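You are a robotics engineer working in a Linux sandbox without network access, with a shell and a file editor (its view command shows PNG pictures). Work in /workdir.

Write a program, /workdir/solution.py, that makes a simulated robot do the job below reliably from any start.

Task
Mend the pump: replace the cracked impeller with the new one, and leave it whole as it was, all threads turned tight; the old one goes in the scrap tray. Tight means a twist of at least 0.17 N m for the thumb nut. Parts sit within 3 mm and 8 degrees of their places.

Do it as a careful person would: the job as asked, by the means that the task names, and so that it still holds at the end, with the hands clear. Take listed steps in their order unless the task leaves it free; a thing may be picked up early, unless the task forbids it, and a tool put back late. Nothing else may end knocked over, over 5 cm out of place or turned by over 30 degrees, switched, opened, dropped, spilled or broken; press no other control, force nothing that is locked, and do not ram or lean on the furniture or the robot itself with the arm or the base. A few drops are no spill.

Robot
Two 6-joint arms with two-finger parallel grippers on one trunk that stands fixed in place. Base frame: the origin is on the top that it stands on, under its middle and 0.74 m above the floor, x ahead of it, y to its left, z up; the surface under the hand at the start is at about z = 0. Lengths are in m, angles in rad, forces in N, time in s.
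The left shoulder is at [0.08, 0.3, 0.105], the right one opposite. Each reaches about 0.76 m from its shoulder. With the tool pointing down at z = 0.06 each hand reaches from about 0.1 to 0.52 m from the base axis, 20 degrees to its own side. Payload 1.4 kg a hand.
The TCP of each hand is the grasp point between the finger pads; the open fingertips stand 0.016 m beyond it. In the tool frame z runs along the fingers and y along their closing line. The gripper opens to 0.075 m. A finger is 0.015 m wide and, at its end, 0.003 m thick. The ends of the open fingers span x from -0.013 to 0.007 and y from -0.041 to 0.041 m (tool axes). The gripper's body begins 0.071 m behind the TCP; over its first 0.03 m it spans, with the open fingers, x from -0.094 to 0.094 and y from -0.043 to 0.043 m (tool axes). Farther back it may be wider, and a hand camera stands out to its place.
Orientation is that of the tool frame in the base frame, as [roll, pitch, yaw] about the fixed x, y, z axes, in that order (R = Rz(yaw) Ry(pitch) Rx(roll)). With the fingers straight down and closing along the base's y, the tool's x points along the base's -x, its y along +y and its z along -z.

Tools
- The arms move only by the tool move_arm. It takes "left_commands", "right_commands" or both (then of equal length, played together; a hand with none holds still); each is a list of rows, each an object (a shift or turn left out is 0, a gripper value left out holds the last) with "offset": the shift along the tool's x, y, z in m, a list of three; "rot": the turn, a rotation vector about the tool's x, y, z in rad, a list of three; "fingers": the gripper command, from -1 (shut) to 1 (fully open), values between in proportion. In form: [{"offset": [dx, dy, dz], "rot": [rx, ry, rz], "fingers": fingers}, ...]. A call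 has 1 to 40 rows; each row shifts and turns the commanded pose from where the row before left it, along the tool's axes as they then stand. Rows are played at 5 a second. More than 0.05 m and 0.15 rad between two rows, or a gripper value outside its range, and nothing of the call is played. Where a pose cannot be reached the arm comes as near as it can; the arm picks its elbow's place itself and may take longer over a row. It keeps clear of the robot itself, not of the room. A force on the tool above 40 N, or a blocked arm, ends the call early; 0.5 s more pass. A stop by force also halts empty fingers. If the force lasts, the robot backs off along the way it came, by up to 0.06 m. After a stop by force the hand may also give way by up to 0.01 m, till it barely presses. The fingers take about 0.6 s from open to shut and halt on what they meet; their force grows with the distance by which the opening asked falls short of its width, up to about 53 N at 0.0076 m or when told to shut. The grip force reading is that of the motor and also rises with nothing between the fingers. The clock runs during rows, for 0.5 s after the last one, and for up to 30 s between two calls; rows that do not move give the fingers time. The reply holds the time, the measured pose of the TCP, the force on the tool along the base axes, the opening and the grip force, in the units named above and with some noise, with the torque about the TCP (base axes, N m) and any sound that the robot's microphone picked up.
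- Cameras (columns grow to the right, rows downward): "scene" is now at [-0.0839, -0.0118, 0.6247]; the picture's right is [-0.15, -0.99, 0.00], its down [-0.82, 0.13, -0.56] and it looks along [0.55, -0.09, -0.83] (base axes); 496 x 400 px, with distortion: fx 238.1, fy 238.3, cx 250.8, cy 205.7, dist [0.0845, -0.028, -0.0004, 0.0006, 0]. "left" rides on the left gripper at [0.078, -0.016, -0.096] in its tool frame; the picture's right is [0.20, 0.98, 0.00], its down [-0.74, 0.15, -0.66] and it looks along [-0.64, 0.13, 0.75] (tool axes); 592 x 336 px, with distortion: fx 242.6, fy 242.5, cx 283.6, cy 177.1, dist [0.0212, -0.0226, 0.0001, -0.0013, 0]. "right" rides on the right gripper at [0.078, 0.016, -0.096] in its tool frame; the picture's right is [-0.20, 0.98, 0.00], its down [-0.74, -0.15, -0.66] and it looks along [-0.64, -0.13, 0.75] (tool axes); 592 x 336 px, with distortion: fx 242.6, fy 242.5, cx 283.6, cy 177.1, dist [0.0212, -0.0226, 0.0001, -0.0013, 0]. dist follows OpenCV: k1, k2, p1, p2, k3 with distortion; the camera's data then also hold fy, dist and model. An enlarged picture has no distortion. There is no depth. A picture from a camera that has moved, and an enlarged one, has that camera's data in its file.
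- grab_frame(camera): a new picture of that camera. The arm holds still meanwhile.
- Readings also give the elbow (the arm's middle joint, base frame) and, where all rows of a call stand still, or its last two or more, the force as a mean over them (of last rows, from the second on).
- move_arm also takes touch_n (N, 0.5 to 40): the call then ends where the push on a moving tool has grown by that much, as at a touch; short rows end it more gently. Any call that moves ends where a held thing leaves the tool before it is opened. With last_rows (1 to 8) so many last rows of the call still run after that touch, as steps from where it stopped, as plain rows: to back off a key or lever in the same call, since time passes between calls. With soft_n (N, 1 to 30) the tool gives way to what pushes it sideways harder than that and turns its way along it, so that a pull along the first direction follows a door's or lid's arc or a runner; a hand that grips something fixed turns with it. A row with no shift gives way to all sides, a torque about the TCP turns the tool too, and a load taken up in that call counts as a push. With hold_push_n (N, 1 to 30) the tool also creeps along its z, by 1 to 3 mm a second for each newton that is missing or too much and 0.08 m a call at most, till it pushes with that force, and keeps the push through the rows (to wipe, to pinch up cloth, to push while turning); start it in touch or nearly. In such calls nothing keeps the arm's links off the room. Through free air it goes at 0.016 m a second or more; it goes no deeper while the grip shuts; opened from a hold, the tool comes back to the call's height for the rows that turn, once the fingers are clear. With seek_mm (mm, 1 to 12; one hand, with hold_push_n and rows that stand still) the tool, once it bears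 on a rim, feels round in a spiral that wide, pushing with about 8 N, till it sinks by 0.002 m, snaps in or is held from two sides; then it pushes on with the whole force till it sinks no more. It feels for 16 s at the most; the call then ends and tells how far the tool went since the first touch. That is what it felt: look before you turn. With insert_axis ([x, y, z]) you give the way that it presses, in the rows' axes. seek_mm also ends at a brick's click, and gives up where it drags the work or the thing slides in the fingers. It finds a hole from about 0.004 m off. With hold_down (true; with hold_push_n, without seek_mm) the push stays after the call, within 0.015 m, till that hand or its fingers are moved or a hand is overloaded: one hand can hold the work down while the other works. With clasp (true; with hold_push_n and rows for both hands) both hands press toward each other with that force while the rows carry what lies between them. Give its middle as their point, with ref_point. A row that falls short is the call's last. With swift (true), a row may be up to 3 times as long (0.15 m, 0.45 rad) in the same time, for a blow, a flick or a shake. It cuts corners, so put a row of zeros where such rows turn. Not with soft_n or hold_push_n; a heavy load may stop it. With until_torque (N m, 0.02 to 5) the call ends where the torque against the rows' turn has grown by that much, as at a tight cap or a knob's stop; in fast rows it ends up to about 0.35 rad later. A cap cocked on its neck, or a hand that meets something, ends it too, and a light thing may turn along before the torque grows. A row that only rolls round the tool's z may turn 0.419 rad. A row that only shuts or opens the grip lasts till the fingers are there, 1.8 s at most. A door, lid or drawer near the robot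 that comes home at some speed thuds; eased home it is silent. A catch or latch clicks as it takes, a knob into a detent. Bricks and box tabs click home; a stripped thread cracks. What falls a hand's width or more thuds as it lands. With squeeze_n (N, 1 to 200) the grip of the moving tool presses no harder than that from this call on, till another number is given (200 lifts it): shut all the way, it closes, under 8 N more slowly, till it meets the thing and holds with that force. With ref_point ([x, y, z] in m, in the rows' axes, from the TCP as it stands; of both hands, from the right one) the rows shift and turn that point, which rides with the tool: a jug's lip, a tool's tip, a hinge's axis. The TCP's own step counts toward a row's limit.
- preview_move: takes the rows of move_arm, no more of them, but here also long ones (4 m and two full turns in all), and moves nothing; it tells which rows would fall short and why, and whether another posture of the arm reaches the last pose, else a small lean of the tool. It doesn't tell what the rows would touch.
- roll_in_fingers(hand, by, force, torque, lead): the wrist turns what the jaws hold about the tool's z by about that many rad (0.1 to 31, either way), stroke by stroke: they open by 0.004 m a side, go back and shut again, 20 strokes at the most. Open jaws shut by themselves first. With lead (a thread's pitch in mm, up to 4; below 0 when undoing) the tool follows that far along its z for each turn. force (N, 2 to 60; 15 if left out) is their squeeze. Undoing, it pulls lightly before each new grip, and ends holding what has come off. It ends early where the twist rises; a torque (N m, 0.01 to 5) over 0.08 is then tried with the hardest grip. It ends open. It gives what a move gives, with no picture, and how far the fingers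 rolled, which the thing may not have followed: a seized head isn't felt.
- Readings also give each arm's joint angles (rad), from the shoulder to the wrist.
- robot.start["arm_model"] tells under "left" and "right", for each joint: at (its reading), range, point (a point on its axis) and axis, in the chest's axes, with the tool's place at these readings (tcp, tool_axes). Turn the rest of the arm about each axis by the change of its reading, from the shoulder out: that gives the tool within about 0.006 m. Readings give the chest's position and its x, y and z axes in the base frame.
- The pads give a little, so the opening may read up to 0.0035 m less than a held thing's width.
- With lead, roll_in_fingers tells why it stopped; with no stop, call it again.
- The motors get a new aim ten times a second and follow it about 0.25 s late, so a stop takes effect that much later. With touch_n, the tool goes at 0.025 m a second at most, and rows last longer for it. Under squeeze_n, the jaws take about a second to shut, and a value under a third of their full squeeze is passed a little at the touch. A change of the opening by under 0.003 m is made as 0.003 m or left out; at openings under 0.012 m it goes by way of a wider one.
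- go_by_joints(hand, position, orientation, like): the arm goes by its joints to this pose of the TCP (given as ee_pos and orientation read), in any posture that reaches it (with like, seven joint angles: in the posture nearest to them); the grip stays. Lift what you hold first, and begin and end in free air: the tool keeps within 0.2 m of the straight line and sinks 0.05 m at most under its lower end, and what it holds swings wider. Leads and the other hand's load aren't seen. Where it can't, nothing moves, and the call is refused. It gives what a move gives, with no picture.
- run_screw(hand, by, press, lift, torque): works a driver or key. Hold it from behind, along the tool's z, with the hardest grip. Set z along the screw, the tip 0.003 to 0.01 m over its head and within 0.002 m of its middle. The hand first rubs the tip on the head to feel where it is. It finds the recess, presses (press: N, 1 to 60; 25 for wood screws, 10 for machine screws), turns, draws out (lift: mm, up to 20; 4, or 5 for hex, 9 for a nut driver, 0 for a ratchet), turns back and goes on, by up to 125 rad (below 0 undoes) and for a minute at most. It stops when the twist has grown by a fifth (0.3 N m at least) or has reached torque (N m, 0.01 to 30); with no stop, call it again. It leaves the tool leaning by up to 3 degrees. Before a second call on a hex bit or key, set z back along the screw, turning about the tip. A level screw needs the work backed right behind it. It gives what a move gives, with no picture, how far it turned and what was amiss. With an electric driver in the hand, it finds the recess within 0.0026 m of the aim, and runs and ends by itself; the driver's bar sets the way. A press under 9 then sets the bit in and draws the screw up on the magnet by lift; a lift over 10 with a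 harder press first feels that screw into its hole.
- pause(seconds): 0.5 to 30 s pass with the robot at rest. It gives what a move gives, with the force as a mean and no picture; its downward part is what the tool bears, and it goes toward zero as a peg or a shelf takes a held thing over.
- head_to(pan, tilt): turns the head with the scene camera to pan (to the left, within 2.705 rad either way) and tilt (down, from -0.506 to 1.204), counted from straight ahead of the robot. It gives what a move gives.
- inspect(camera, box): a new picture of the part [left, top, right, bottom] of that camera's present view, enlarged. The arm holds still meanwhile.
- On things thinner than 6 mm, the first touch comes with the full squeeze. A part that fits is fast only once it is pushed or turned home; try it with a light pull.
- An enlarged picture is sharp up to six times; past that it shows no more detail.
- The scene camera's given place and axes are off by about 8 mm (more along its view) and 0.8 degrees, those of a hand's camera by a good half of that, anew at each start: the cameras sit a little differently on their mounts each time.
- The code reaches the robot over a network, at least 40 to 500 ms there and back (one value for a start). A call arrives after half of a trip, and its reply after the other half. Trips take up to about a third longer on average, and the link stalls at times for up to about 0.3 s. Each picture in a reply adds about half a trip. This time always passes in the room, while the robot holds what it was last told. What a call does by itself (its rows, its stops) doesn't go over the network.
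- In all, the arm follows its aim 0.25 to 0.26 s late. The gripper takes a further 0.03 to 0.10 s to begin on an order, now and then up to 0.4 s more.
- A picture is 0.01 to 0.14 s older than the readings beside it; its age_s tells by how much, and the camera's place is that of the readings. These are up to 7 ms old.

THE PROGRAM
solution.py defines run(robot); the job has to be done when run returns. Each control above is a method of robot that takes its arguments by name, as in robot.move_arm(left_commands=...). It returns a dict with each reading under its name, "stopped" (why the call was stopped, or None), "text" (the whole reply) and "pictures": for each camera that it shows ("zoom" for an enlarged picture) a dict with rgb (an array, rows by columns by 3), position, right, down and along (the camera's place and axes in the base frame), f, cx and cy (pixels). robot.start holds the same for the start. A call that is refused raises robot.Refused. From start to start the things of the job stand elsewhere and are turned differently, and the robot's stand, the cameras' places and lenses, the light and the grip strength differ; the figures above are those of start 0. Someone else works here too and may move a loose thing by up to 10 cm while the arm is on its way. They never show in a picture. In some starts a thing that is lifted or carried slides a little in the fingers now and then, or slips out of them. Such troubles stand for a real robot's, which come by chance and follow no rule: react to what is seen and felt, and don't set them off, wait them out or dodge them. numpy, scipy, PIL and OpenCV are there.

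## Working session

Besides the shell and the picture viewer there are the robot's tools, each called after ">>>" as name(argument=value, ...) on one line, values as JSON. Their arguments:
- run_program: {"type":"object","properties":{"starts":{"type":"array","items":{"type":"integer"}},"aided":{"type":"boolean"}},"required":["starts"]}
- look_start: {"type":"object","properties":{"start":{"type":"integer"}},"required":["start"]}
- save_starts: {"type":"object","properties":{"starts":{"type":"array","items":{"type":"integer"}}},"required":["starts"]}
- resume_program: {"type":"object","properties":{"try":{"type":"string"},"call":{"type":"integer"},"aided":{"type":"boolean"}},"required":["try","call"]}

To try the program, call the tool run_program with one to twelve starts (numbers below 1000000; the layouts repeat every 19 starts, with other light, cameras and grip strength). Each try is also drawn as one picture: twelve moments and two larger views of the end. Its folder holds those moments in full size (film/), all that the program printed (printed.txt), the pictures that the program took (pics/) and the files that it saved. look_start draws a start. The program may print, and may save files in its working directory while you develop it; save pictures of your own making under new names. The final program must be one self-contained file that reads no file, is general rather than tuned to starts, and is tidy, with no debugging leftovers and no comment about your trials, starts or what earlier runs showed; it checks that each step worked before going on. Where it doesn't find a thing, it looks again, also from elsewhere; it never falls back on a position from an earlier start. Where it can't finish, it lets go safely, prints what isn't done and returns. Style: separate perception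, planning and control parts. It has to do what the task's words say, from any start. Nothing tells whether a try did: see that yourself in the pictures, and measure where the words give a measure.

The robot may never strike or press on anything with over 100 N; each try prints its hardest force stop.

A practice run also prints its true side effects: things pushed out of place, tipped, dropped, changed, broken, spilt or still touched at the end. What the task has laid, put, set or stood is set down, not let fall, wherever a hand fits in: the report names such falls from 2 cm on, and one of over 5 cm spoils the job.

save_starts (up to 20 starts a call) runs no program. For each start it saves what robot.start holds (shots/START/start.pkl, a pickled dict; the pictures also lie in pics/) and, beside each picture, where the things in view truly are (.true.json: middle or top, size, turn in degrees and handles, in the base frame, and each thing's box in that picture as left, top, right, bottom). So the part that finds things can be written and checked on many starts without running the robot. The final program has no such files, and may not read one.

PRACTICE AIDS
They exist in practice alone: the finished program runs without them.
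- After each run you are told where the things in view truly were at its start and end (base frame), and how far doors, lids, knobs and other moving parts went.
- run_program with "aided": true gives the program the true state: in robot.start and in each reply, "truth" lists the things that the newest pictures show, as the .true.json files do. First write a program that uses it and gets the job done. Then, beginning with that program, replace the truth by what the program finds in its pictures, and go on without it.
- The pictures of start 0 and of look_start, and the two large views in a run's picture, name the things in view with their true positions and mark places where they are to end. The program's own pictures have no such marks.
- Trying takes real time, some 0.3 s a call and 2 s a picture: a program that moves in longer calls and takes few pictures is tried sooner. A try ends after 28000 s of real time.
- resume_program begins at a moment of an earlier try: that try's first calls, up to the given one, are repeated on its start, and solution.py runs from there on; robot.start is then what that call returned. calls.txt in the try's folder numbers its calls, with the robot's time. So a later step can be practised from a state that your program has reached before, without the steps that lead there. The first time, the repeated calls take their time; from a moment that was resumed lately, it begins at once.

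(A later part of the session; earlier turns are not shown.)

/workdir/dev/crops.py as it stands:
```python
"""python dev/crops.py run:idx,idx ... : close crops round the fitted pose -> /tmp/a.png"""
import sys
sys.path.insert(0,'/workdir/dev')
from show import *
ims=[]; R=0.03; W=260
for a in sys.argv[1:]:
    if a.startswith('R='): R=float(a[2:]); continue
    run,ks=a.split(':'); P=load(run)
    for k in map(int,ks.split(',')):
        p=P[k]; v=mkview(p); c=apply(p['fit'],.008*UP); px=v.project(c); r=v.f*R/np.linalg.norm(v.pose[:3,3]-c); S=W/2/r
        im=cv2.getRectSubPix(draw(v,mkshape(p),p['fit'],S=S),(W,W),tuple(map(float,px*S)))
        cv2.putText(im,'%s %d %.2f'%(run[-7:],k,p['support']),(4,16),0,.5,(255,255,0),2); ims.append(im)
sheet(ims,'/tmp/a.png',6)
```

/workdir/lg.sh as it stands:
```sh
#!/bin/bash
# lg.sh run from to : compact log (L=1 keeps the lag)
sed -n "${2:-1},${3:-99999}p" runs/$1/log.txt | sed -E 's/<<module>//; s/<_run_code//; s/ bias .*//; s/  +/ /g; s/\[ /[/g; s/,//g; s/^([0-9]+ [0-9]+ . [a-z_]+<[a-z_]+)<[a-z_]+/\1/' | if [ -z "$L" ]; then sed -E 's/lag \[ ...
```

```bash
cd /workdir && grep -n '!!' runs/030_start29/log.txt | grep -v emulated | cut -c1-260; for n in $(grep -n '!!' runs/030_start29/log.txt | grep -v emulated | cut -d: -f1); do W=150 ./lg.sh 030_start29 $((n-5)) $((n+2)) | grep -v '^!!'; echo; done; python dev/crops.py R=.05 029_start14:43,27 030_start29:99,42,258,259,272 030_start26:47 030_start20:34,83
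```

```text
190:!! 123 move_arm stopped in row 18 (left hand): the arm was blocked (arm near the robot's body); the commanded pose is now the measured one stops so far: 1 stopped in row 18 (left hand): the arm was blocked (arm near the robot's body); the commanded pose is
191:!! 124 go_by_joints None stops so far: 1
194:!! 125 move_arm None stops so far: 1
196:!! 126 move_arm None stops so far: 1
198:!! 127 go_by_joints None stops so far: 1
199:!! 128 move_arm None left hand out of reach, approached as far as the arm can: row 8 (row 8: the arm would meet the robot's body; short by 0.015 m and 0.157 rad) stops so far: 1
203:!! 130 move_arm None stops so far: 1
205:!! 131 move_arm None stops so far: 1
207:!! 132 go_by_joints None stops so far: 1
208:!! 133 move_arm None stops so far: 1
241:!! 143 go_by_joints None stops so far: 1
242:!! 144 move_arm None stops so far: 1
272:!! 153 go_by_joints None stops so far: 1
273:!! 154 move_arm None stops so far: 1
279:!! 157 go_by_joints None stops so far: 1
280:!! 158 move_arm None stops so far: 1
283:!! 160 go_by_joints None stops so far: 1
284:!! 161 move_arm None stops so far: 1
287:!! 163 move_arm None stops so far: 1
289:!! 164 move_arm None stops so far: 1
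292:!! 165 move_arm None stops so far: 1
295:!! 166 move_arm None stops so far: 1
297:!! 167 go_by_joints None stops so far: 1
299:!! 168 move_arm None stops so far: 1
303:!! 170 move_arm None stops so far: 1
306:!! 171 move_arm None stops so far: 1
309:!! 172 move_arm None stops so far: 1
311:!! 173 move_arm None stops so far: 1
313:!! 174 move_arm None stops so far: 1
316:!! 175 move_arm None stops so far: 1
318:!! 176 move_arm None stops so far: 1
323:!! 178 go_by_joints None stops so far: 1
324:!! 179 move_arm None stops so far: 1
328:!! 181 move_arm None stops so far: 1
330:!! 182 move_arm None stops so far: 1
332:!! 183 move_arm None stops so far: 1
335:!! 184 move_arm None stops so far: 1
338:!! 185 move_arm None stops so far: 1
343:!! 187 move_arm None stops so far: 1
345:!! 188 move_arm None stops so far: 1
348:!! 189 move_arm None stops so far: 1
351:!! 190 move_arm None stops so far: 1
353:!! 191 move_arm None stops so far: 1
356:!! 192 move_arm None stops so far: 1
359:!! 193 move_arm None stops so far: 1
362:!! 194 move_arm None stops so far: 1
365:!! 195 move_arm None stops so far: 1
368:!! 196 move_arm None stops so far: 1
370:!! 197 move_arm None stops so far: 1
373:!! 198 move_arm None stops so far: 1
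376:!! 199 move_arm None stops so far: 1
381:!! 201 move_arm None stops so far: 1
384:!! 202 move_arm None stops so far: 1
387:!! 203 move_arm None stops so far: 1
389:!! 204 move_arm None stops so far: 1
392:!! 205 move_arm None stops so far: 1
395:!! 206 move_arm None stops so far: 1
397:!! 207 move_arm None stops so far: 1
400:!! 208 move_arm None stops so far: 1
403:!! 209 move_arm None stops so far: 1
405:!! 210 move_arm None stops so far: 1
408:!! 211 move_arm None stops so far: 1
411:!! 212 move_arm None stops so far: 1
414:!! 213 move_arm None stops so far: 1
419:!! 215 move_arm None stops so far: 1
422:!! 216 move_arm None stops so far: 1
425:!! 217 move_arm None stops so far: 1
427:!! 218 move_arm None stops so far: 1
430:!! 219 move_arm None stops so far: 1
433:!! 220 move_arm None stops so far: 1
436:!! 221 move_arm None stops so far: 1
438:!! 222 go_by_joints None stops so far: 1
443:!! 224 go_by_joints None stops so far: 1
446:!! 225 move_arm None stops so far: 1
448:!! 226 move_arm None stops so far: 1
450:!! 227 go_by_joints None stops so far: 1
451:!! 228 move_arm None stops so far: 1
476:!! 236 go_by_joints None stops so far: 1
477:!! 237 move_arm None stops so far: 1
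481:!! 239 move_arm None stops so far: 1
483:!! 240 move_arm None stops so far: 1
485:!! 241 go_by_joints None stops so far: 1
486:!! 242 move_arm None stops so far: 1
511:!! 250 go_by_joints None stops so far: 1
512:!! 251 move_arm None stops so far: 1
522:!! 255 go_by_joints None stops so far: 1
523:!! 256 move_arm None stops so far: 1
526:!! 258 go_by_joints None stops so far: 1
527:!! 259 move_arm None stops so far: 1
531:!! 261 move_arm None stops so far: 1
533:!! 262 move_arm None stops so far: 1
535:!! 263 go_by_joints None stops so far: 1
536:!! 264 move_arm None stops so far: 1
565:!! 273 go_by_joints None stops so far: 1
566:!! 274 move_arm None stops so far: 1
570:!! 276 move_arm None stops so far: 1
572:!! 277 move_arm None stops so far: 1
574:!! 278 go_by_joints None stops so far: 1
575:!! 279 move_arm None stops so far: 1
604:!! 288 go_by_joints None stops so far: 1
605:!! 289 move_arm None stops so far: 1
611:!! 292 go_by_joints None stops so far: 1
612:!! 293 move_arm None stops so far: 1
615:!! 295 go_by_joints None stops so far: 1
616:!! 296 move_arm None stops so far: 1
619:!! 298 move_arm None stops so far: 1
621:!! 299 move_arm None stops so far: 1
624:!! 300 move_arm None stops so far: 1
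627:!! 301 move_arm None stops so far: 1
629:!! 302 go_by_joints None stops so far: 1
631:!! 303 move_arm None stops so far: 1
636:!! 305 move_arm stopped in row 3 (left hand): the force on the tool passed its limit at 40 N (the readings are from after the stop); the commanded pose is now the measured one stops so far: 2, the hardest at 40 N stopped in row 3 (left hand): the force on 
637:!! 306 go_by_joints None stops so far: 2, the hardest at 40 N
640:!! 307 move_arm None stops so far: 2, the hardest at 40 N
643:!! 308 move_arm None stops so far: 2, the hardest at 40 N
646:!! 309 move_arm None stops so far: 2, the hardest at 40 N
649:!! 310 move_arm None stops so far: 2, the hardest at 40 N
651:!! 311 move_arm None stops so far: 2, the hardest at 40 N
655:!! 313 move_arm None stops so far: 2, the hardest at 40 N
657:!! 314 move_arm None stops so far: 2, the hardest at 40 N
659:!! 315 go_by_joints None stops so far: 2, the hardest at 40 N
660:!! 316 move_arm None stops so far: 2, the hardest at 40 N
669:!! 320 go_by_joints None stops so far: 2, the hardest at 40 N
670:!! 321 move_arm None stops so far: 2, the hardest at 40 N
673:!! 323 go_by_joints None stops so far: 2, the hardest at 40 N
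674:!! 324 move_arm None stops so far: 2, the hardest at 40 N
677:!! 326 move_arm None stops so far: 2, the hardest at 40 N
679:!! 327 move_arm None stops so far: 2, the hardest at 40 N
681:!! 328 move_arm None stops so far: 2, the hardest at 40 N
683:!! 329 move_arm None stops so far: 2, the hardest at 40 N
685:!! 330 move_arm None stops so far: 2, the hardest at 40 N
688:!! 331 move_arm None stops so far: 2, the hardest at 40 N
691:!! 332 move_arm None stops so far: 2, the hardest at 40 N
693:!! 333 go_by_joints None stops so far: 2, the hardest at 40 N
695:!! 334 move_arm None stops so far: 2, the hardest at 40 N
699:!! 336 move_arm None stops so far: 2, the hardest at 40 N
702:!! 337 move_arm None stops so far: 2, the hardest at 40 N
704:!! 338 move_arm None stops so far: 2, the hardest at 40 N
706:!! 339 move_arm None stops so far: 2, the hardest at 40 N
709:!! 340 move_arm None stops so far: 2, the hardest at 40 N
711:!! 341 move_arm None stops so far: 2, the hardest at 40 N
715:!! 343 move_arm None stops so far: 2, the hardest at 40 N
717:!! 344 move_arm None stops so far: 2, the hardest at 40 N
719:!! 345 go_by_joints None stops so far: 2, the hardest at 40 N
720:!! 346 move_arm None stops so far: 2, the hardest at 40 N
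729:!! 350 go_by_joints None stops so far: 2, the hardest at 40 N
730:!! 351 move_arm None stops so far: 2, the hardest at 40 N
732:!! 353 go_by_joints None stops so far: 2, the hardest at 40 N
733:!! 354 move_arm None stops so far: 2, the hardest at 40 N
735:!! 356 move_arm None stops so far: 2, the hardest at 40 N
737:!! 357 move_arm None stops so far: 2, the hardest at 40 N
739:!! 358 move_arm None stops so far: 2, the hardest at 40 N
741:!! 359 move_arm None stops so far: 2, the hardest at 40 N
743:!! 360 move_arm None stops so far: 2, the hardest at 40 N
745:!! 361 move_arm None stops so far: 2, the hardest at 40 N
747:!! 362 move_arm None stops so far: 2, the hardest at 40 N
749:!! 363 move_arm None stops so far: 2, the hardest at 40 N
751:!! 364 move_arm None stops so far: 2, the hardest at 40 N
753:!! 365 move_arm None stops so far: 2, the hardest at 40 N
755:!! 366 move_arm None stops so far: 2, the hardest at 40 N
757:!! 367 go_by_joints None stops so far: 2, the hardest at 40 N
758:!! 368 move_arm None stops so far: 2, the hardest at 40 N
760:!! 370 go_by_joints None stops so far: 2, the hardest at 40 N
761:!! 371 move_arm None stops so far: 2, the hardest at 40 N
763:!! 373 move_arm None stops so far: 2, the hardest at 40 N
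765:!! 374 move_arm None stops so far: 2, the hardest at 40 N
767:!! 375 move_arm None stops so far: 2, the hardest at 40 N
769:!! 376 move_arm None stops so far: 2, the hardest at 40 N
771:!! 377 move_arm None stops so far: 2, the hardest at 40 N
773:!! 378 move_arm None stops so far: 2, the hardest at 40 N
775:!! 379 move_arm None stops so far: 2, the hardest at 40 N
777:!! 380 move_arm None stops so far: 2, the hardest at 40 N
779:!! 381 move_arm None stops so far: 2, the hardest at 40 N
781:!! 382 move_arm None stops so far: 2, the hardest at 40 N
783:!! 383 move_arm None stops so far: 2, the hardest at 40 N
785:!! 384 go_by_joints None stops so far: 2, the hardest at 40 N
786:!! 385 move_arm stopped in row 8 (left hand): the force on the tool passed its limit at 40 N (the readings are from after the stop); the commanded pose is now the measured one stops so far: 3, the hardest at 40 N stopped in row 8 (left hand): the force on 
787:!! 386 go_by_joints None stops so far: 3, the hardest at 40 N
 fit 67 gauge<on_its_axis<search 0.19 64 at [366.0 60.8 59.0] by [0.0 -0.0 -22.7] [0.0 0.0 0.0] 0.0s
 fit 68 spot<search 1.00 64 at [56.3 224.6 5.1] by [-1.0 15.2 5.1] [0.8 -29.9 0.0] 0.1s
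 fit 69 spot<search 0.10 30 at [49.5 218.6 6.1] by [-1.5 9.2 0.8] [-0.0 -0.0 -1.7] 0.1s
 fit 70 spot<search 0.30 30 at [55.8 211.6 10.1] by [6.5 2.2 -1.2] [-0.4 -0.2 92.2] 0.1s
 fit 71 spot<search 0.00 0 at [57.3 209.4 16.0] by [0.0 0.0 0.0] [0.0 0.0 0.0] 0.0s
124 220 l travel<travel [58.1 190.8 95.1] [-4.1 18.1] roll 0.14 f [0.5 -0.3 0.2] mz 0.0 w 0.0431

 fit 68 spot<search 1.00 64 at [56.3 224.6 5.1] by [-1.0 15.2 5.1] [0.8 -29.9 0.0] 0.1s
 fit 69 spot<search 0.10 30 at [49.5 218.6 6.1] by [-1.5 9.2 0.8] [-0.0 -0.0 -1.7] 0.1s
 fit 70 spot<search 0.30 30 at [55.8 211.6 10.1] by [6.5 2.2 -1.2] [-0.4 -0.2 92.2] 0.1s
 fit 71 spot<search 0.00 0 at [57.3 209.4 16.0] by [0.0 0.0 0.0] [0.0 0.0 0.0] 0.0s
124 220 l travel<travel [58.1 190.8 95.1] [-4.1 18.1] roll 0.14 f [0.5 -0.3 0.2] mz 0.0 w 0.0431
PRINT the left arm is blocked; trying again

 fit 71 spot<search 0.00 0 at [57.3 209.4 16.0] by [0.0 0.0 0.0] [0.0 0.0 0.0] 0.0s
124 220 l travel<travel [58.1 190.8 95.1] [-4.1 18.1] roll 0.14 f [0.5 -0.3 0.2] mz 0.0 w 0.0431
PRINT the left arm is blocked; trying again
125 221 l let_go<free_hands [58.0 190.9 95.1] [-4.0 18.2] roll 0.14 f [0.2 0.4 -0.2] mz -0.01 w 0.0431

124 220 l travel<travel [58.1 190.8 95.1] [-4.1 18.1] roll 0.14 f [0.5 -0.3 0.2] mz 0.0 w 0.0431
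PRINT the left arm is blocked; trying again
125 221 l let_go<free_hands [58.0 190.9 95.1] [-4.0 18.2] roll 0.14 f [0.2 0.4 -0.2] mz -0.01 w 0.0431
126 223 l move<free_hands [58.5 191.5 119.9] [-3.7 13.1] roll 0.13 f [0.3 1.3 -0.5] mz 0.0 w 0.0431

PRINT the left arm is blocked; trying again
125 221 l let_go<free_hands [58.0 190.9 95.1] [-4.0 18.2] roll 0.14 f [0.2 0.4 -0.2] mz -0.01 w 0.0431
126 223 l move<free_hands [58.5 191.5 119.9] [-3.7 13.1] roll 0.13 f [0.3 1.3 -0.5] mz 0.0 w 0.0431
128 230 l travel<travel [58.1 195.7 71.3] [-5.4 27.7] roll 0.13 f [-0.7 1.6 0.9] mz 0.01 w 0.0431

125 221 l let_go<free_hands [58.0 190.9 95.1] [-4.0 18.2] roll 0.14 f [0.2 0.4 -0.2] mz -0.01 w 0.0431
126 223 l move<free_hands [58.5 191.5 119.9] [-3.7 13.1] roll 0.13 f [0.3 1.3 -0.5] mz 0.0 w 0.0431
128 230 l travel<travel [58.1 195.7 71.3] [-5.4 27.7] roll 0.13 f [-0.7 1.6 0.9] mz 0.01 w 0.0431
 fit 72 regard<pick_up<put_aside 0.20 84 at [76.6 227.8 5.1] by [20.2 3.2 0.1] [-1.3 -0.5 71.5] 0.3s

128 230 l travel<travel [58.1 195.7 71.3] [-5.4 27.7] roll 0.13 f [-0.7 1.6 0.9] mz 0.01 w 0.0431
 fit 72 regard<pick_up<put_aside 0.20 84 at [76.6 227.8 5.1] by [20.2 3.2 0.1] [-1.3 -0.5 71.5] 0.3s
PRINT the thumb nut 1 is no longer where it stood; trying again
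130 231 l let_go<free_hands [58.7 195.6 85.7] [-4.2 19.8] roll 0.12 f [1.0 -1.4 0.5] mz -0.02 w 0.0431

128 230 l travel<travel [58.1 195.7 71.3] [-5.4 27.7] roll 0.13 f [-0.7 1.6 0.9] mz 0.01 w 0.0431
 fit 72 regard<pick_up<put_aside 0.20 84 at [76.6 227.8 5.1] by [20.2 3.2 0.1] [-1.3 -0.5 71.5] 0.3s
PRINT the thumb nut 1 is no longer where it stood; trying again
130 231 l let_go<free_hands [58.7 195.6 85.7] [-4.2 19.8] roll 0.12 f [1.0 -1.4 0.5] mz -0.02 w 0.0431
131 233 l move<free_hands [56.9 203.4 124.5] [-2.5 9.3] roll 0.13 f [0.3 0.1 -1.1] mz 0.0 w 0.0431

PRINT the thumb nut 1 is no longer where it stood; trying again
130 231 l let_go<free_hands [58.7 195.6 85.7] [-4.2 19.8] roll 0.12 f [1.0 -1.4 0.5] mz -0.02 w 0.0431
131 233 l move<free_hands [56.9 203.4 124.5] [-2.5 9.3] roll 0.13 f [0.3 0.1 -1.1] mz 0.0 w 0.0431
133 238 l travel<travel [367.5 62.6 139.9] [0.4 0.1] roll -1.91 f [0.9 -1.0 0.3] mz 0.03 w 0.075

130 231 l let_go<free_hands [58.7 195.6 85.7] [-4.2 19.8] roll 0.12 f [1.0 -1.4 0.5] mz -0.02 w 0.0431
131 233 l move<free_hands [56.9 203.4 124.5] [-2.5 9.3] roll 0.13 f [0.3 0.1 -1.1] mz 0.0 w 0.0431
133 238 l travel<travel [367.5 62.6 139.9] [0.4 0.1] roll -1.91 f [0.9 -1.0 0.3] mz 0.03 w 0.075
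 fit 73 sight_pump<gauge<on_its_axis 0.72 245 at [325.9 60.4 0.1] by [0.9 0.1 0.1] [-0.0 -0.1 0.2] 0.1s

 fit 98 spot<search 0.00 0 at [-94.8 316.4 16.0] by [0.0 0.0 0.0] [0.0 0.0 0.0] 0.0s
 fit 99 spot<search 1.00 64 at [-81.0 251.0 -6.2] by [2.3 6.4 -6.2] [0.8 -23.8 -0.0] 0.1s
 fit 100 spot<search 0.42 127 at [-108.5 230.2 5.5] by [-18.9 -14.3 0.2] [-0.0 10.4 94.8] 0.4s
 fit 101 spot<search 0.27 44 at [-109.2 255.7 16.4] by [-17.9 11.1 5.1] [0.1 -0.0 0.0] 0.4s
 fit 102 spot<search 0.09 91 at [-78.2 250.5 16.2] by [5.1 6.0 0.2] [1.5 0.8 -77.1] 0.3s
144 248 l travel<travel [396.0 295.1 122.5] [-0.6 -0.5] roll 0.05 f [-0.2 0.7 0.8] mz 0.04 w 0.075

 fit 99 spot<search 1.00 64 at [-81.0 251.0 -6.2] by [2.3 6.4 -6.2] [0.8 -23.8 -0.0] 0.1s
 fit 100 spot<search 0.42 127 at [-108.5 230.2 5.5] by [-18.9 -14.3 0.2] [-0.0 10.4 94.8] 0.4s
 fit 101 spot<search 0.27 44 at [-109.2 255.7 16.4] by [-17.9 11.1 5.1] [0.1 -0.0 0.0] 0.4s
 fit 102 spot<search 0.09 91 at [-78.2 250.5 16.2] by [5.1 6.0 0.2] [1.5 0.8 -77.1] 0.3s
144 248 l travel<travel [396.0 295.1 122.5] [-0.6 -0.5] roll 0.05 f [-0.2 0.7 0.8] mz 0.04 w 0.075
 fit 103 spot<search 0.17 64 at [70.2 209.4 -0.0] by [0.1 -0.2 -0.0] [-0.0 0.0 -0.0] 0.1s

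 fit 126 spot<search 0.16 119 at [55.1 327.3 16.7] by [2.2 17.0 0.7] [0.9 3.1 -113.1] 0.4s
 fit 127 spot<search 0.19 64 at [31.3 208.9 -0.0] by [-2.9 10.7 -0.0] [-0.0 0.0 -0.0] 0.1s
 fit 128 spot<search 0.21 94 at [24.8 219.7 4.9] by [-3.1 21.6 -0.4] [-1.2 -0.4 -61.0] 0.3s
< truncated lines 251-1008 >
..._down [210.5 -17.0 26.3] [17.1 -31.0] roll -0.01 f [-0.8 1.0 6.5] mz -0.01 w 0.0214 part [210.0 -15.6 15.5]
339 571 l relax<slide [210.5 -17.8 27.2] [17.1 -31.2] roll -0.01 f [0.3 -0.2 0.4] mz -0.02 w 0.0214 part [210.0 -16.4 16.3]
 T thumb nut (0.219 -0.016 0.01) 33.0 52

338 570 l slide<set_down [210.5 -17.0 26.3] [17.1 -31.0] roll -0.01 f [-0.8 1.0 6.5] mz -0.01 w 0.0214 part [210.0 -15.6 15.5]
339 571 l relax<slide [210.5 -17.8 27.2] [17.1 -31.2] roll -0.01 f [0.3 -0.2 0.4] mz -0.02 w 0.0214 part [210.0 -16.4 16.3]
 T thumb nut (0.219 -0.016 0.01) 33.0 52
340 572 l let_go<release [210.6 -17.8 27.3] [17.2 -31.1] roll -0.01 f [0.8 0.5 0.3] mz 0.03 w 0.0434

339 571 l relax<slide [210.5 -17.8 27.2] [17.1 -31.2] roll -0.01 f [0.3 -0.2 0.4] mz -0.02 w 0.0214 part [210.0 -16.4 16.3]
 T thumb nut (0.219 -0.016 0.01) 33.0 52
340 572 l let_go<release [210.6 -17.8 27.3] [17.2 -31.1] roll -0.01 f [0.8 0.5 0.3] mz 0.03 w 0.0434
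341 574 l move<release [210.6 -16.3 46.6] [-0.2 0.1] roll -0.01 f [-0.4 2.7 -0.1] mz 0.01 w 0.0434
 fit 272 regard<set_down<put_aside 0.14 64 at [210.0 -4.8 16.8] by [0.0 11.6 0.5] [-0.0 0.1 0.0] 0.1s

340 572 l let_go<release [210.6 -17.8 27.3] [17.2 -31.1] roll -0.01 f [0.8 0.5 0.3] mz 0.03 w 0.0434
341 574 l move<release [210.6 -16.3 46.6] [-0.2 0.1] roll -0.01 f [-0.4 2.7 -0.1] mz 0.01 w 0.0434
 fit 272 regard<set_down<put_aside 0.14 64 at [210.0 -4.8 16.8] by [0.0 11.6 0.5] [-0.0 0.1 0.0] 0.1s
PRINT the thumb nut 2 does not stand where it was put; trying again
343 576 l let_go<free_hands [210.6 -16.6 46.8] [-0.0 0.0] roll -0.01 f [0.3 0.3 -0.5] mz -0.02 w 0.0434

341 574 l move<release [210.6 -16.3 46.6] [-0.2 0.1] roll -0.01 f [-0.4 2.7 -0.1] mz 0.01 w 0.0434
 fit 272 regard<set_down<put_aside 0.14 64 at [210.0 -4.8 16.8] by [0.0 11.6 0.5] [-0.0 0.1 0.0] 0.1s
PRINT the thumb nut 2 does not stand where it was put; trying again
343 576 l let_go<free_hands [210.6 -16.6 46.8] [-0.0 0.0] roll -0.01 f [0.3 0.3 -0.5] mz -0.02 w 0.0434
344 577 l move<free_hands [210.1 -15.6 68.8] [-0.3 0.5] roll -0.01 f [0.0 0.5 -1.5] mz -0.02 w 0.0434

PRINT the thumb nut 2 does not stand where it was put; trying again
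343 576 l let_go<free_hands [210.6 -16.6 46.8] [-0.0 0.0] roll -0.01 f [0.3 0.3 -0.5] mz -0.02 w 0.0434
344 577 l move<free_hands [210.1 -15.6 68.8] [-0.3 0.5] roll -0.01 f [0.0 0.5 -1.5] mz -0.02 w 0.0434
346 581 l travel<travel [305.8 96.6 138.1] [-0.1 0.2] roll 0.37 f [2.2 -0.9 0.5] mz -0.04 w 0.075

343 576 l let_go<free_hands [210.6 -16.6 46.8] [-0.0 0.0] roll -0.01 f [0.3 0.3 -0.5] mz -0.02 w 0.0434
344 577 l move<free_hands [210.1 -15.6 68.8] [-0.3 0.5] roll -0.01 f [0.0 0.5 -1.5] mz -0.02 w 0.0434
346 581 l travel<travel [305.8 96.6 138.1] [-0.1 0.2] roll 0.37 f [2.2 -0.9 0.5] mz -0.04 w 0.075
 fit 273 sight_pump<gauge<on_its_axis 0.79 265 at [325.1 60.4 -0.0] by [0.1 0.1 -0.0] [0.0 -0.0 0.1] 0.0s

 fit 274 gauge<on_its_axis<search 0.08 64 at [304.0 95.6 51.9] by [-0.0 0.0 -29.8] [-0.0 0.0 0.0] 0.0s
 fit 275 spot<search 0.40 20 at [321.2 108.8 9.7] by [2.1 -2.6 5.7] [-0.3 -0.2 -0.0] 0.1s
 fit 276 spot<search 0.55 31 at [328.4 114.5 10.1] by [15.6 3.2 0.8] [-2.4 -0.2 -123.8] 0.2s
 fit 277 spot<search 0.47 60 at [316.8 113.7 11.1] by [5.8 2.3 -4.2] [0.0 -4.5 -38.9] 0.2s
 fit 278 spot<search 0.44 37 at [326.7 108.7 20.8] by [7.7 -2.6 0.8] [-0.7 0.3 -113.7] 0.2s
351 589 l travel<travel [323.7 107.0 89.6] [1.0 -1.3] roll 1.53 f [-0.6 0.6 13.8] mz 0.08 w 0.0428

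 fit 275 spot<search 0.40 20 at [321.2 108.8 9.7] by [2.1 -2.6 5.7] [-0.3 -0.2 -0.0] 0.1s
 fit 276 spot<search 0.55 31 at [328.4 114.5 10.1] by [15.6 3.2 0.8] [-2.4 -0.2 -123.8] 0.2s
 fit 277 spot<search 0.47 60 at [316.8 113.7 11.1] by [5.8 2.3 -4.2] [0.0 -4.5 -38.9] 0.2s
 fit 278 spot<search 0.44 37 at [326.7 108.7 20.8] by [7.7 -2.6 0.8] [-0.7 0.3 -113.7] 0.2s
351 589 l travel<travel [323.7 107.0 89.6] [1.0 -1.3] roll 1.53 f [-0.6 0.6 13.8] mz 0.08 w 0.0428

 fit 277 spot<search 0.47 60 at [316.8 113.7 11.1] by [5.8 2.3 -4.2] [0.0 -4.5 -38.9] 0.2s
 fit 278 spot<search 0.44 37 at [326.7 108.7 20.8] by [7.7 -2.6 0.8] [-0.7 0.3 -113.7] 0.2s
351 589 l travel<travel [323.7 107.0 89.6] [1.0 -1.3] roll 1.53 f [-0.6 0.6 13.8] mz 0.08 w 0.0428
354 594 l travel<travel [323.9 106.8 86.3] [2.5 -2.6] roll 1.52 f [-2.0 6.0 25.1] mz 0.12 w 0.0425

 fit 278 spot<search 0.44 37 at [326.7 108.7 20.8] by [7.7 -2.6 0.8] [-0.7 0.3 -113.7] 0.2s
351 589 l travel<travel [323.7 107.0 89.6] [1.0 -1.3] roll 1.53 f [-0.6 0.6 13.8] mz 0.08 w 0.0428
354 594 l travel<travel [323.9 106.8 86.3] [2.5 -2.6] roll 1.52 f [-2.0 6.0 25.1] mz 0.12 w 0.0425

351 589 l travel<travel [323.7 107.0 89.6] [1.0 -1.3] roll 1.53 f [-0.6 0.6 13.8] mz 0.08 w 0.0428
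354 594 l travel<travel [323.9 106.8 86.3] [2.5 -2.6] roll 1.52 f [-2.0 6.0 25.1] mz 0.12 w 0.0425
356 597 l move<grip [323.8 106.7 84.3] [2.5 -2.6] roll 1.52 f [-3.4 5.3 25.7] mz 0.11 w 0.0425

354 594 l travel<travel [323.9 106.8 86.3] [2.5 -2.6] roll 1.52 f [-2.0 6.0 25.1] mz 0.12 w 0.0425
356 597 l move<grip [323.8 106.7 84.3] [2.5 -2.6] roll 1.52 f [-3.4 5.3 25.7] mz 0.11 w 0.0425
357 598 l settle<grip [323.6 106.9 84.0] [2.9 -2.9] roll 1.52 f [-2.4 5.7 25.3] mz 0.14 w 0.0425

354 594 l travel<travel [323.9 106.8 86.3] [2.5 -2.6] roll 1.52 f [-2.0 6.0 25.1] mz 0.12 w 0.0425
356 597 l move<grip [323.8 106.7 84.3] [2.5 -2.6] roll 1.52 f [-3.4 5.3 25.7] mz 0.11 w 0.0425
357 598 l settle<grip [323.6 106.9 84.0] [2.9 -2.9] roll 1.52 f [-2.4 5.7 25.3] mz 0.14 w 0.0425
358 599 l settle<grip [323.6 106.9 84.0] [3.0 -3.0] roll 1.52 f [-3.0 6.4 25.3] mz 0.12 w 0.0425

356 597 l move<grip [323.8 106.7 84.3] [2.5 -2.6] roll 1.52 f [-3.4 5.3 25.7] mz 0.11 w 0.0425
357 598 l settle<grip [323.6 106.9 84.0] [2.9 -2.9] roll 1.52 f [-2.4 5.7 25.3] mz 0.14 w 0.0425
358 599 l settle<grip [323.6 106.9 84.0] [3.0 -3.0] roll 1.52 f [-3.0 6.4 25.3] mz 0.12 w 0.0425
359 601 l settle<grip [323.6 106.9 84.1] [3.0 -3.0] roll 1.52 f [-3.6 6.0 24.9] mz 0.12 w 0.0425

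357 598 l settle<grip [323.6 106.9 84.0] [2.9 -2.9] roll 1.52 f [-2.4 5.7 25.3] mz 0.14 w 0.0425
358 599 l settle<grip [323.6 106.9 84.0] [3.0 -3.0] roll 1.52 f [-3.0 6.4 25.3] mz 0.12 w 0.0425
359 601 l settle<grip [323.6 106.9 84.1] [3.0 -3.0] roll 1.52 f [-3.6 6.0 24.9] mz 0.12 w 0.0425
360 602 l settle<grip [323.6 106.9 84.1] [3.0 -3.0] roll 1.52 f [-2.7 6.1 25.8] mz 0.12 w 0.0425

358 599 l settle<grip [323.6 106.9 84.0] [3.0 -3.0] roll 1.52 f [-3.0 6.4 25.3] mz 0.12 w 0.0425
359 601 l settle<grip [323.6 106.9 84.1] [3.0 -3.0] roll 1.52 f [-3.6 6.0 24.9] mz 0.12 w 0.0425
360 602 l settle<grip [323.6 106.9 84.1] [3.0 -3.0] roll 1.52 f [-2.7 6.1 25.8] mz 0.12 w 0.0425
361 605 l move<grip [322.3 107.5 82.2] [2.4 -3.1] roll 1.53 f [-2.7 7.7 30.5] mz 0.17 w 0.0425

359 601 l settle<grip [323.6 106.9 84.1] [3.0 -3.0] roll 1.52 f [-3.6 6.0 24.9] mz 0.12 w 0.0425
360 602 l settle<grip [323.6 106.9 84.1] [3.0 -3.0] roll 1.52 f [-2.7 6.1 25.8] mz 0.12 w 0.0425
361 605 l move<grip [322.3 107.5 82.2] [2.4 -3.1] roll 1.53 f [-2.7 7.7 30.5] mz 0.17 w 0.0425
362 606 l settle<grip [322.0 107.7 81.9] [3.2 -3.6] roll 1.53 f [-3.9 7.7 29.7] mz 0.12 w 0.0425

360 602 l settle<grip [323.6 106.9 84.1] [3.0 -3.0] roll 1.52 f [-2.7 6.1 25.8] mz 0.12 w 0.0425
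361 605 l move<grip [322.3 107.5 82.2] [2.4 -3.1] roll 1.53 f [-2.7 7.7 30.5] mz 0.17 w 0.0425
362 606 l settle<grip [322.0 107.7 81.9] [3.2 -3.6] roll 1.53 f [-3.9 7.7 29.7] mz 0.12 w 0.0425
363 608 l settle<grip [322.0 107.7 81.9] [3.2 -3.6] roll 1.53 f [-3.9 7.7 29.9] mz 0.17 w 0.0425

361 605 l move<grip [322.3 107.5 82.2] [2.4 -3.1] roll 1.53 f [-2.7 7.7 30.5] mz 0.17 w 0.0425
362 606 l settle<grip [322.0 107.7 81.9] [3.2 -3.6] roll 1.53 f [-3.9 7.7 29.7] mz 0.12 w 0.0425
363 608 l settle<grip [322.0 107.7 81.9] [3.2 -3.6] roll 1.53 f [-3.9 7.7 29.9] mz 0.17 w 0.0425
364 609 l settle<grip [322.0 107.7 81.9] [3.2 -3.6] roll 1.53 f [-3.4 7.9 30.3] mz 0.15 w 0.0425

362 606 l settle<grip [322.0 107.7 81.9] [3.2 -3.6] roll 1.53 f [-3.9 7.7 29.7] mz 0.12 w 0.0425
363 608 l settle<grip [322.0 107.7 81.9] [3.2 -3.6] roll 1.53 f [-3.9 7.7 29.9] mz 0.17 w 0.0425
364 609 l settle<grip [322.0 107.7 81.9] [3.2 -3.6] roll 1.53 f [-3.4 7.9 30.3] mz 0.15 w 0.0425
365 610 l let_go<release [323.4 107.1 88.6] [4.1 -4.4] roll 1.53 f [0.0 1.0 5.0] mz 0.02 w 0.0431

363 608 l settle<grip [322.0 107.7 81.9] [3.2 -3.6] roll 1.53 f [-3.9 7.7 29.9] mz 0.17 w 0.0425
364 609 l settle<grip [322.0 107.7 81.9] [3.2 -3.6] roll 1.53 f [-3.4 7.9 30.3] mz 0.15 w 0.0425
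365 610 l let_go<release [323.4 107.1 88.6] [4.1 -4.4] roll 1.53 f [0.0 1.0 5.0] mz 0.02 w 0.0431
366 611 l move<release [321.4 106.9 107.3] [-0.0 0.2] roll 1.53 f [-3.2 2.2 -2.0] mz 0.03 w 0.0431

364 609 l settle<grip [322.0 107.7 81.9] [3.2 -3.6] roll 1.53 f [-3.4 7.9 30.3] mz 0.15 w 0.0425
365 610 l let_go<release [323.4 107.1 88.6] [4.1 -4.4] roll 1.53 f [0.0 1.0 5.0] mz 0.02 w 0.0431
366 611 l move<release [321.4 106.9 107.3] [-0.0 0.2] roll 1.53 f [-3.2 2.2 -2.0] mz 0.03 w 0.0431
368 615 l travel<travel [324.6 107.2 89.3] [1.3 -1.5] roll 1.52 f [-0.2 1.2 13.5] mz 0.06 w 0.0428

365 610 l let_go<release [323.4 107.1 88.6] [4.1 -4.4] roll 1.53 f [0.0 1.0 5.0] mz 0.02 w 0.0431
366 611 l move<release [321.4 106.9 107.3] [-0.0 0.2] roll 1.53 f [-3.2 2.2 -2.0] mz 0.03 w 0.0431
368 615 l travel<travel [324.6 107.2 89.3] [1.3 -1.5] roll 1.52 f [-0.2 1.2 13.5] mz 0.06 w 0.0428

366 611 l move<release [321.4 106.9 107.3] [-0.0 0.2] roll 1.53 f [-3.2 2.2 -2.0] mz 0.03 w 0.0431
368 615 l travel<travel [324.6 107.2 89.3] [1.3 -1.5] roll 1.52 f [-0.2 1.2 13.5] mz 0.06 w 0.0428
371 620 l travel<travel [324.1 106.4 86.0] [2.8 -2.5] roll 1.52 f [-2.8 5.8 24.5] mz 0.1 w 0.0425

366 611 l move<release [321.4 106.9 107.3] [-0.0 0.2] roll 1.53 f [-3.2 2.2 -2.0] mz 0.03 w 0.0431
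368 615 l travel<travel [324.6 107.2 89.3] [1.3 -1.5] roll 1.52 f [-0.2 1.2 13.5] mz 0.06 w 0.0428
371 620 l travel<travel [324.1 106.4 86.0] [2.8 -2.5] roll 1.52 f [-2.8 5.8 24.5] mz 0.1 w 0.0425

368 615 l travel<travel [324.6 107.2 89.3] [1.3 -1.5] roll 1.52 f [-0.2 1.2 13.5] mz 0.06 w 0.0428
371 620 l travel<travel [324.1 106.4 86.0] [2.8 -2.5] roll 1.52 f [-2.8 5.8 24.5] mz 0.1 w 0.0425
373 623 l move<grip [324.1 106.7 84.3] [2.5 -2.8] roll 1.52 f [-3.3 6.2 26.2] mz 0.14 w 0.0425

371 620 l travel<travel [324.1 106.4 86.0] [2.8 -2.5] roll 1.52 f [-2.8 5.8 24.5] mz 0.1 w 0.0425
373 623 l move<grip [324.1 106.7 84.3] [2.5 -2.8] roll 1.52 f [-3.3 6.2 26.2] mz 0.14 w 0.0425
374 624 l settle<grip [323.8 106.8 84.0] [3.1 -3.1] roll 1.52 f [-3.0 5.1 25.2] mz 0.11 w 0.0425

371 620 l travel<travel [324.1 106.4 86.0] [2.8 -2.5] roll 1.52 f [-2.8 5.8 24.5] mz 0.1 w 0.0425
373 623 l move<grip [324.1 106.7 84.3] [2.5 -2.8] roll 1.52 f [-3.3 6.2 26.2] mz 0.14 w 0.0425
374 624 l settle<grip [323.8 106.8 84.0] [3.1 -3.1] roll 1.52 f [-3.0 5.1 25.2] mz 0.11 w 0.0425
375 625 l settle<grip [323.8 106.8 84.0] [3.1 -3.2] roll 1.52 f [-2.6 6.1 25.6] mz 0.1 w 0.0425

373 623 l move<grip [324.1 106.7 84.3] [2.5 -2.8] roll 1.52 f [-3.3 6.2 26.2] mz 0.14 w 0.0425
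374 624 l settle<grip [323.8 106.8 84.0] [3.1 -3.1] roll 1.52 f [-3.0 5.1 25.2] mz 0.11 w 0.0425
375 625 l settle<grip [323.8 106.8 84.0] [3.1 -3.2] roll 1.52 f [-2.6 6.1 25.6] mz 0.1 w 0.0425
376 627 l settle<grip [323.8 106.8 84.0] [3.1 -3.2] roll 1.52 f [-3.5 7.0 25.1] mz 0.1 w 0.0425

374 624 l settle<grip [323.8 106.8 84.0] [3.1 -3.1] roll 1.52 f [-3.0 5.1 25.2] mz 0.11 w 0.0425
375 625 l settle<grip [323.8 106.8 84.0] [3.1 -3.2] roll 1.52 f [-2.6 6.1 25.6] mz 0.1 w 0.0425
376 627 l settle<grip [323.8 106.8 84.0] [3.1 -3.2] roll 1.52 f [-3.5 7.0 25.1] mz 0.1 w 0.0425
377 628 l settle<grip [323.8 106.8 84.0] [3.1 -3.2] roll 1.52 f [-2.6 5.9 25.9] mz 0.09 w 0.0425

375 625 l settle<grip [323.8 106.8 84.0] [3.1 -3.2] roll 1.52 f [-2.6 6.1 25.6] mz 0.1 w 0.0425
376 627 l settle<grip [323.8 106.8 84.0] [3.1 -3.2] roll 1.52 f [-3.5 7.0 25.1] mz 0.1 w 0.0425
377 628 l settle<grip [323.8 106.8 84.0] [3.1 -3.2] roll 1.52 f [-2.6 5.9 25.9] mz 0.09 w 0.0425
378 631 l move<grip [322.5 107.3 82.3] [2.2 -3.2] roll 1.53 f [-2.7 8.0 31.4] mz 0.18 w 0.0425

376 627 l settle<grip [323.8 106.8 84.0] [3.1 -3.2] roll 1.52 f [-3.5 7.0 25.1] mz 0.1 w 0.0425
377 628 l settle<grip [323.8 106.8 84.0] [3.1 -3.2] roll 1.52 f [-2.6 5.9 25.9] mz 0.09 w 0.0425
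378 631 l move<grip [322.5 107.3 82.3] [2.2 -3.2] roll 1.53 f [-2.7 8.0 31.4] mz 0.18 w 0.0425
379 632 l settle<grip [322.1 107.6 81.9] [3.1 -3.6] roll 1.53 f [-4.3 8.2 29.3] mz 0.17 w 0.0425

377 628 l settle<grip [323.8 106.8 84.0] [3.1 -3.2] roll 1.52 f [-2.6 5.9 25.9] mz 0.09 w 0.0425
378 631 l move<grip [322.5 107.3 82.3] [2.2 -3.2] roll 1.53 f [-2.7 8.0 31.4] mz 0.18 w 0.0425
379 632 l settle<grip [322.1 107.6 81.9] [3.1 -3.6] roll 1.53 f [-4.3 8.2 29.3] mz 0.17 w 0.0425
380 634 l settle<grip [322.1 107.6 81.9] [3.1 -3.6] roll 1.53 f [-4.2 6.6 29.5] mz 0.15 w 0.0425

378 631 l move<grip [322.5 107.3 82.3] [2.2 -3.2] roll 1.53 f [-2.7 8.0 31.4] mz 0.18 w 0.0425
379 632 l settle<grip [322.1 107.6 81.9] [3.1 -3.6] roll 1.53 f [-4.3 8.2 29.3] mz 0.17 w 0.0425
380 634 l settle<grip [322.1 107.6 81.9] [3.1 -3.6] roll 1.53 f [-4.2 6.6 29.5] mz 0.15 w 0.0425
381 635 l settle<grip [322.1 107.6 81.9] [3.1 -3.6] roll 1.53 f [-4.3 8.2 30.3] mz 0.16 w 0.0425

379 632 l settle<grip [322.1 107.6 81.9] [3.1 -3.6] roll 1.53 f [-4.3 8.2 29.3] mz 0.17 w 0.0425
380 634 l settle<grip [322.1 107.6 81.9] [3.1 -3.6] roll 1.53 f [-4.2 6.6 29.5] mz 0.15 w 0.0425
381 635 l settle<grip [322.1 107.6 81.9] [3.1 -3.6] roll 1.53 f [-4.3 8.2 30.3] mz 0.16 w 0.0425
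382 636 l let_go<release [323.5 106.8 88.4] [4.0 -4.4] roll 1.53 f [-0.1 2.0 4.3] mz 0.03 w 0.0431

380 634 l settle<grip [322.1 107.6 81.9] [3.1 -3.6] roll 1.53 f [-4.2 6.6 29.5] mz 0.15 w 0.0425
381 635 l settle<grip [322.1 107.6 81.9] [3.1 -3.6] roll 1.53 f [-4.3 8.2 30.3] mz 0.16 w 0.0425
382 636 l let_go<release [323.5 106.8 88.4] [4.0 -4.4] roll 1.53 f [-0.1 2.0 4.3] mz 0.03 w 0.0431
383 638 l move<release [322.0 106.4 107.6] [0.0 -0.0] roll 1.53 f [-1.4 1.2 -1.1] mz -0.01 w 0.0431

381 635 l settle<grip [322.1 107.6 81.9] [3.1 -3.6] roll 1.53 f [-4.3 8.2 30.3] mz 0.16 w 0.0425
382 636 l let_go<release [323.5 106.8 88.4] [4.0 -4.4] roll 1.53 f [-0.1 2.0 4.3] mz 0.03 w 0.0431
383 638 l move<release [322.0 106.4 107.6] [0.0 -0.0] roll 1.53 f [-1.4 1.2 -1.1] mz -0.01 w 0.0431

382 636 l let_go<release [323.5 106.8 88.4] [4.0 -4.4] roll 1.53 f [-0.1 2.0 4.3] mz 0.03 w 0.0431
383 638 l move<release [322.0 106.4 107.6] [0.0 -0.0] roll 1.53 f [-1.4 1.2 -1.1] mz -0.01 w 0.0431
386 642 l travel<travel [324.1 106.4 91.0] [0.1 -0.4] roll 1.52 f [0.0 0.5 -0.1] mz -0.02 w 0.0431

382 636 l let_go<release [323.5 106.8 88.4] [4.0 -4.4] roll 1.53 f [-0.1 2.0 4.3] mz 0.03 w 0.0431
383 638 l move<release [322.0 106.4 107.6] [0.0 -0.0] roll 1.53 f [-1.4 1.2 -1.1] mz -0.01 w 0.0431
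386 642 l travel<travel [324.1 106.4 91.0] [0.1 -0.4] roll 1.52 f [0.0 0.5 -0.1] mz -0.02 w 0.0431
Traceback (most recent call last):
```

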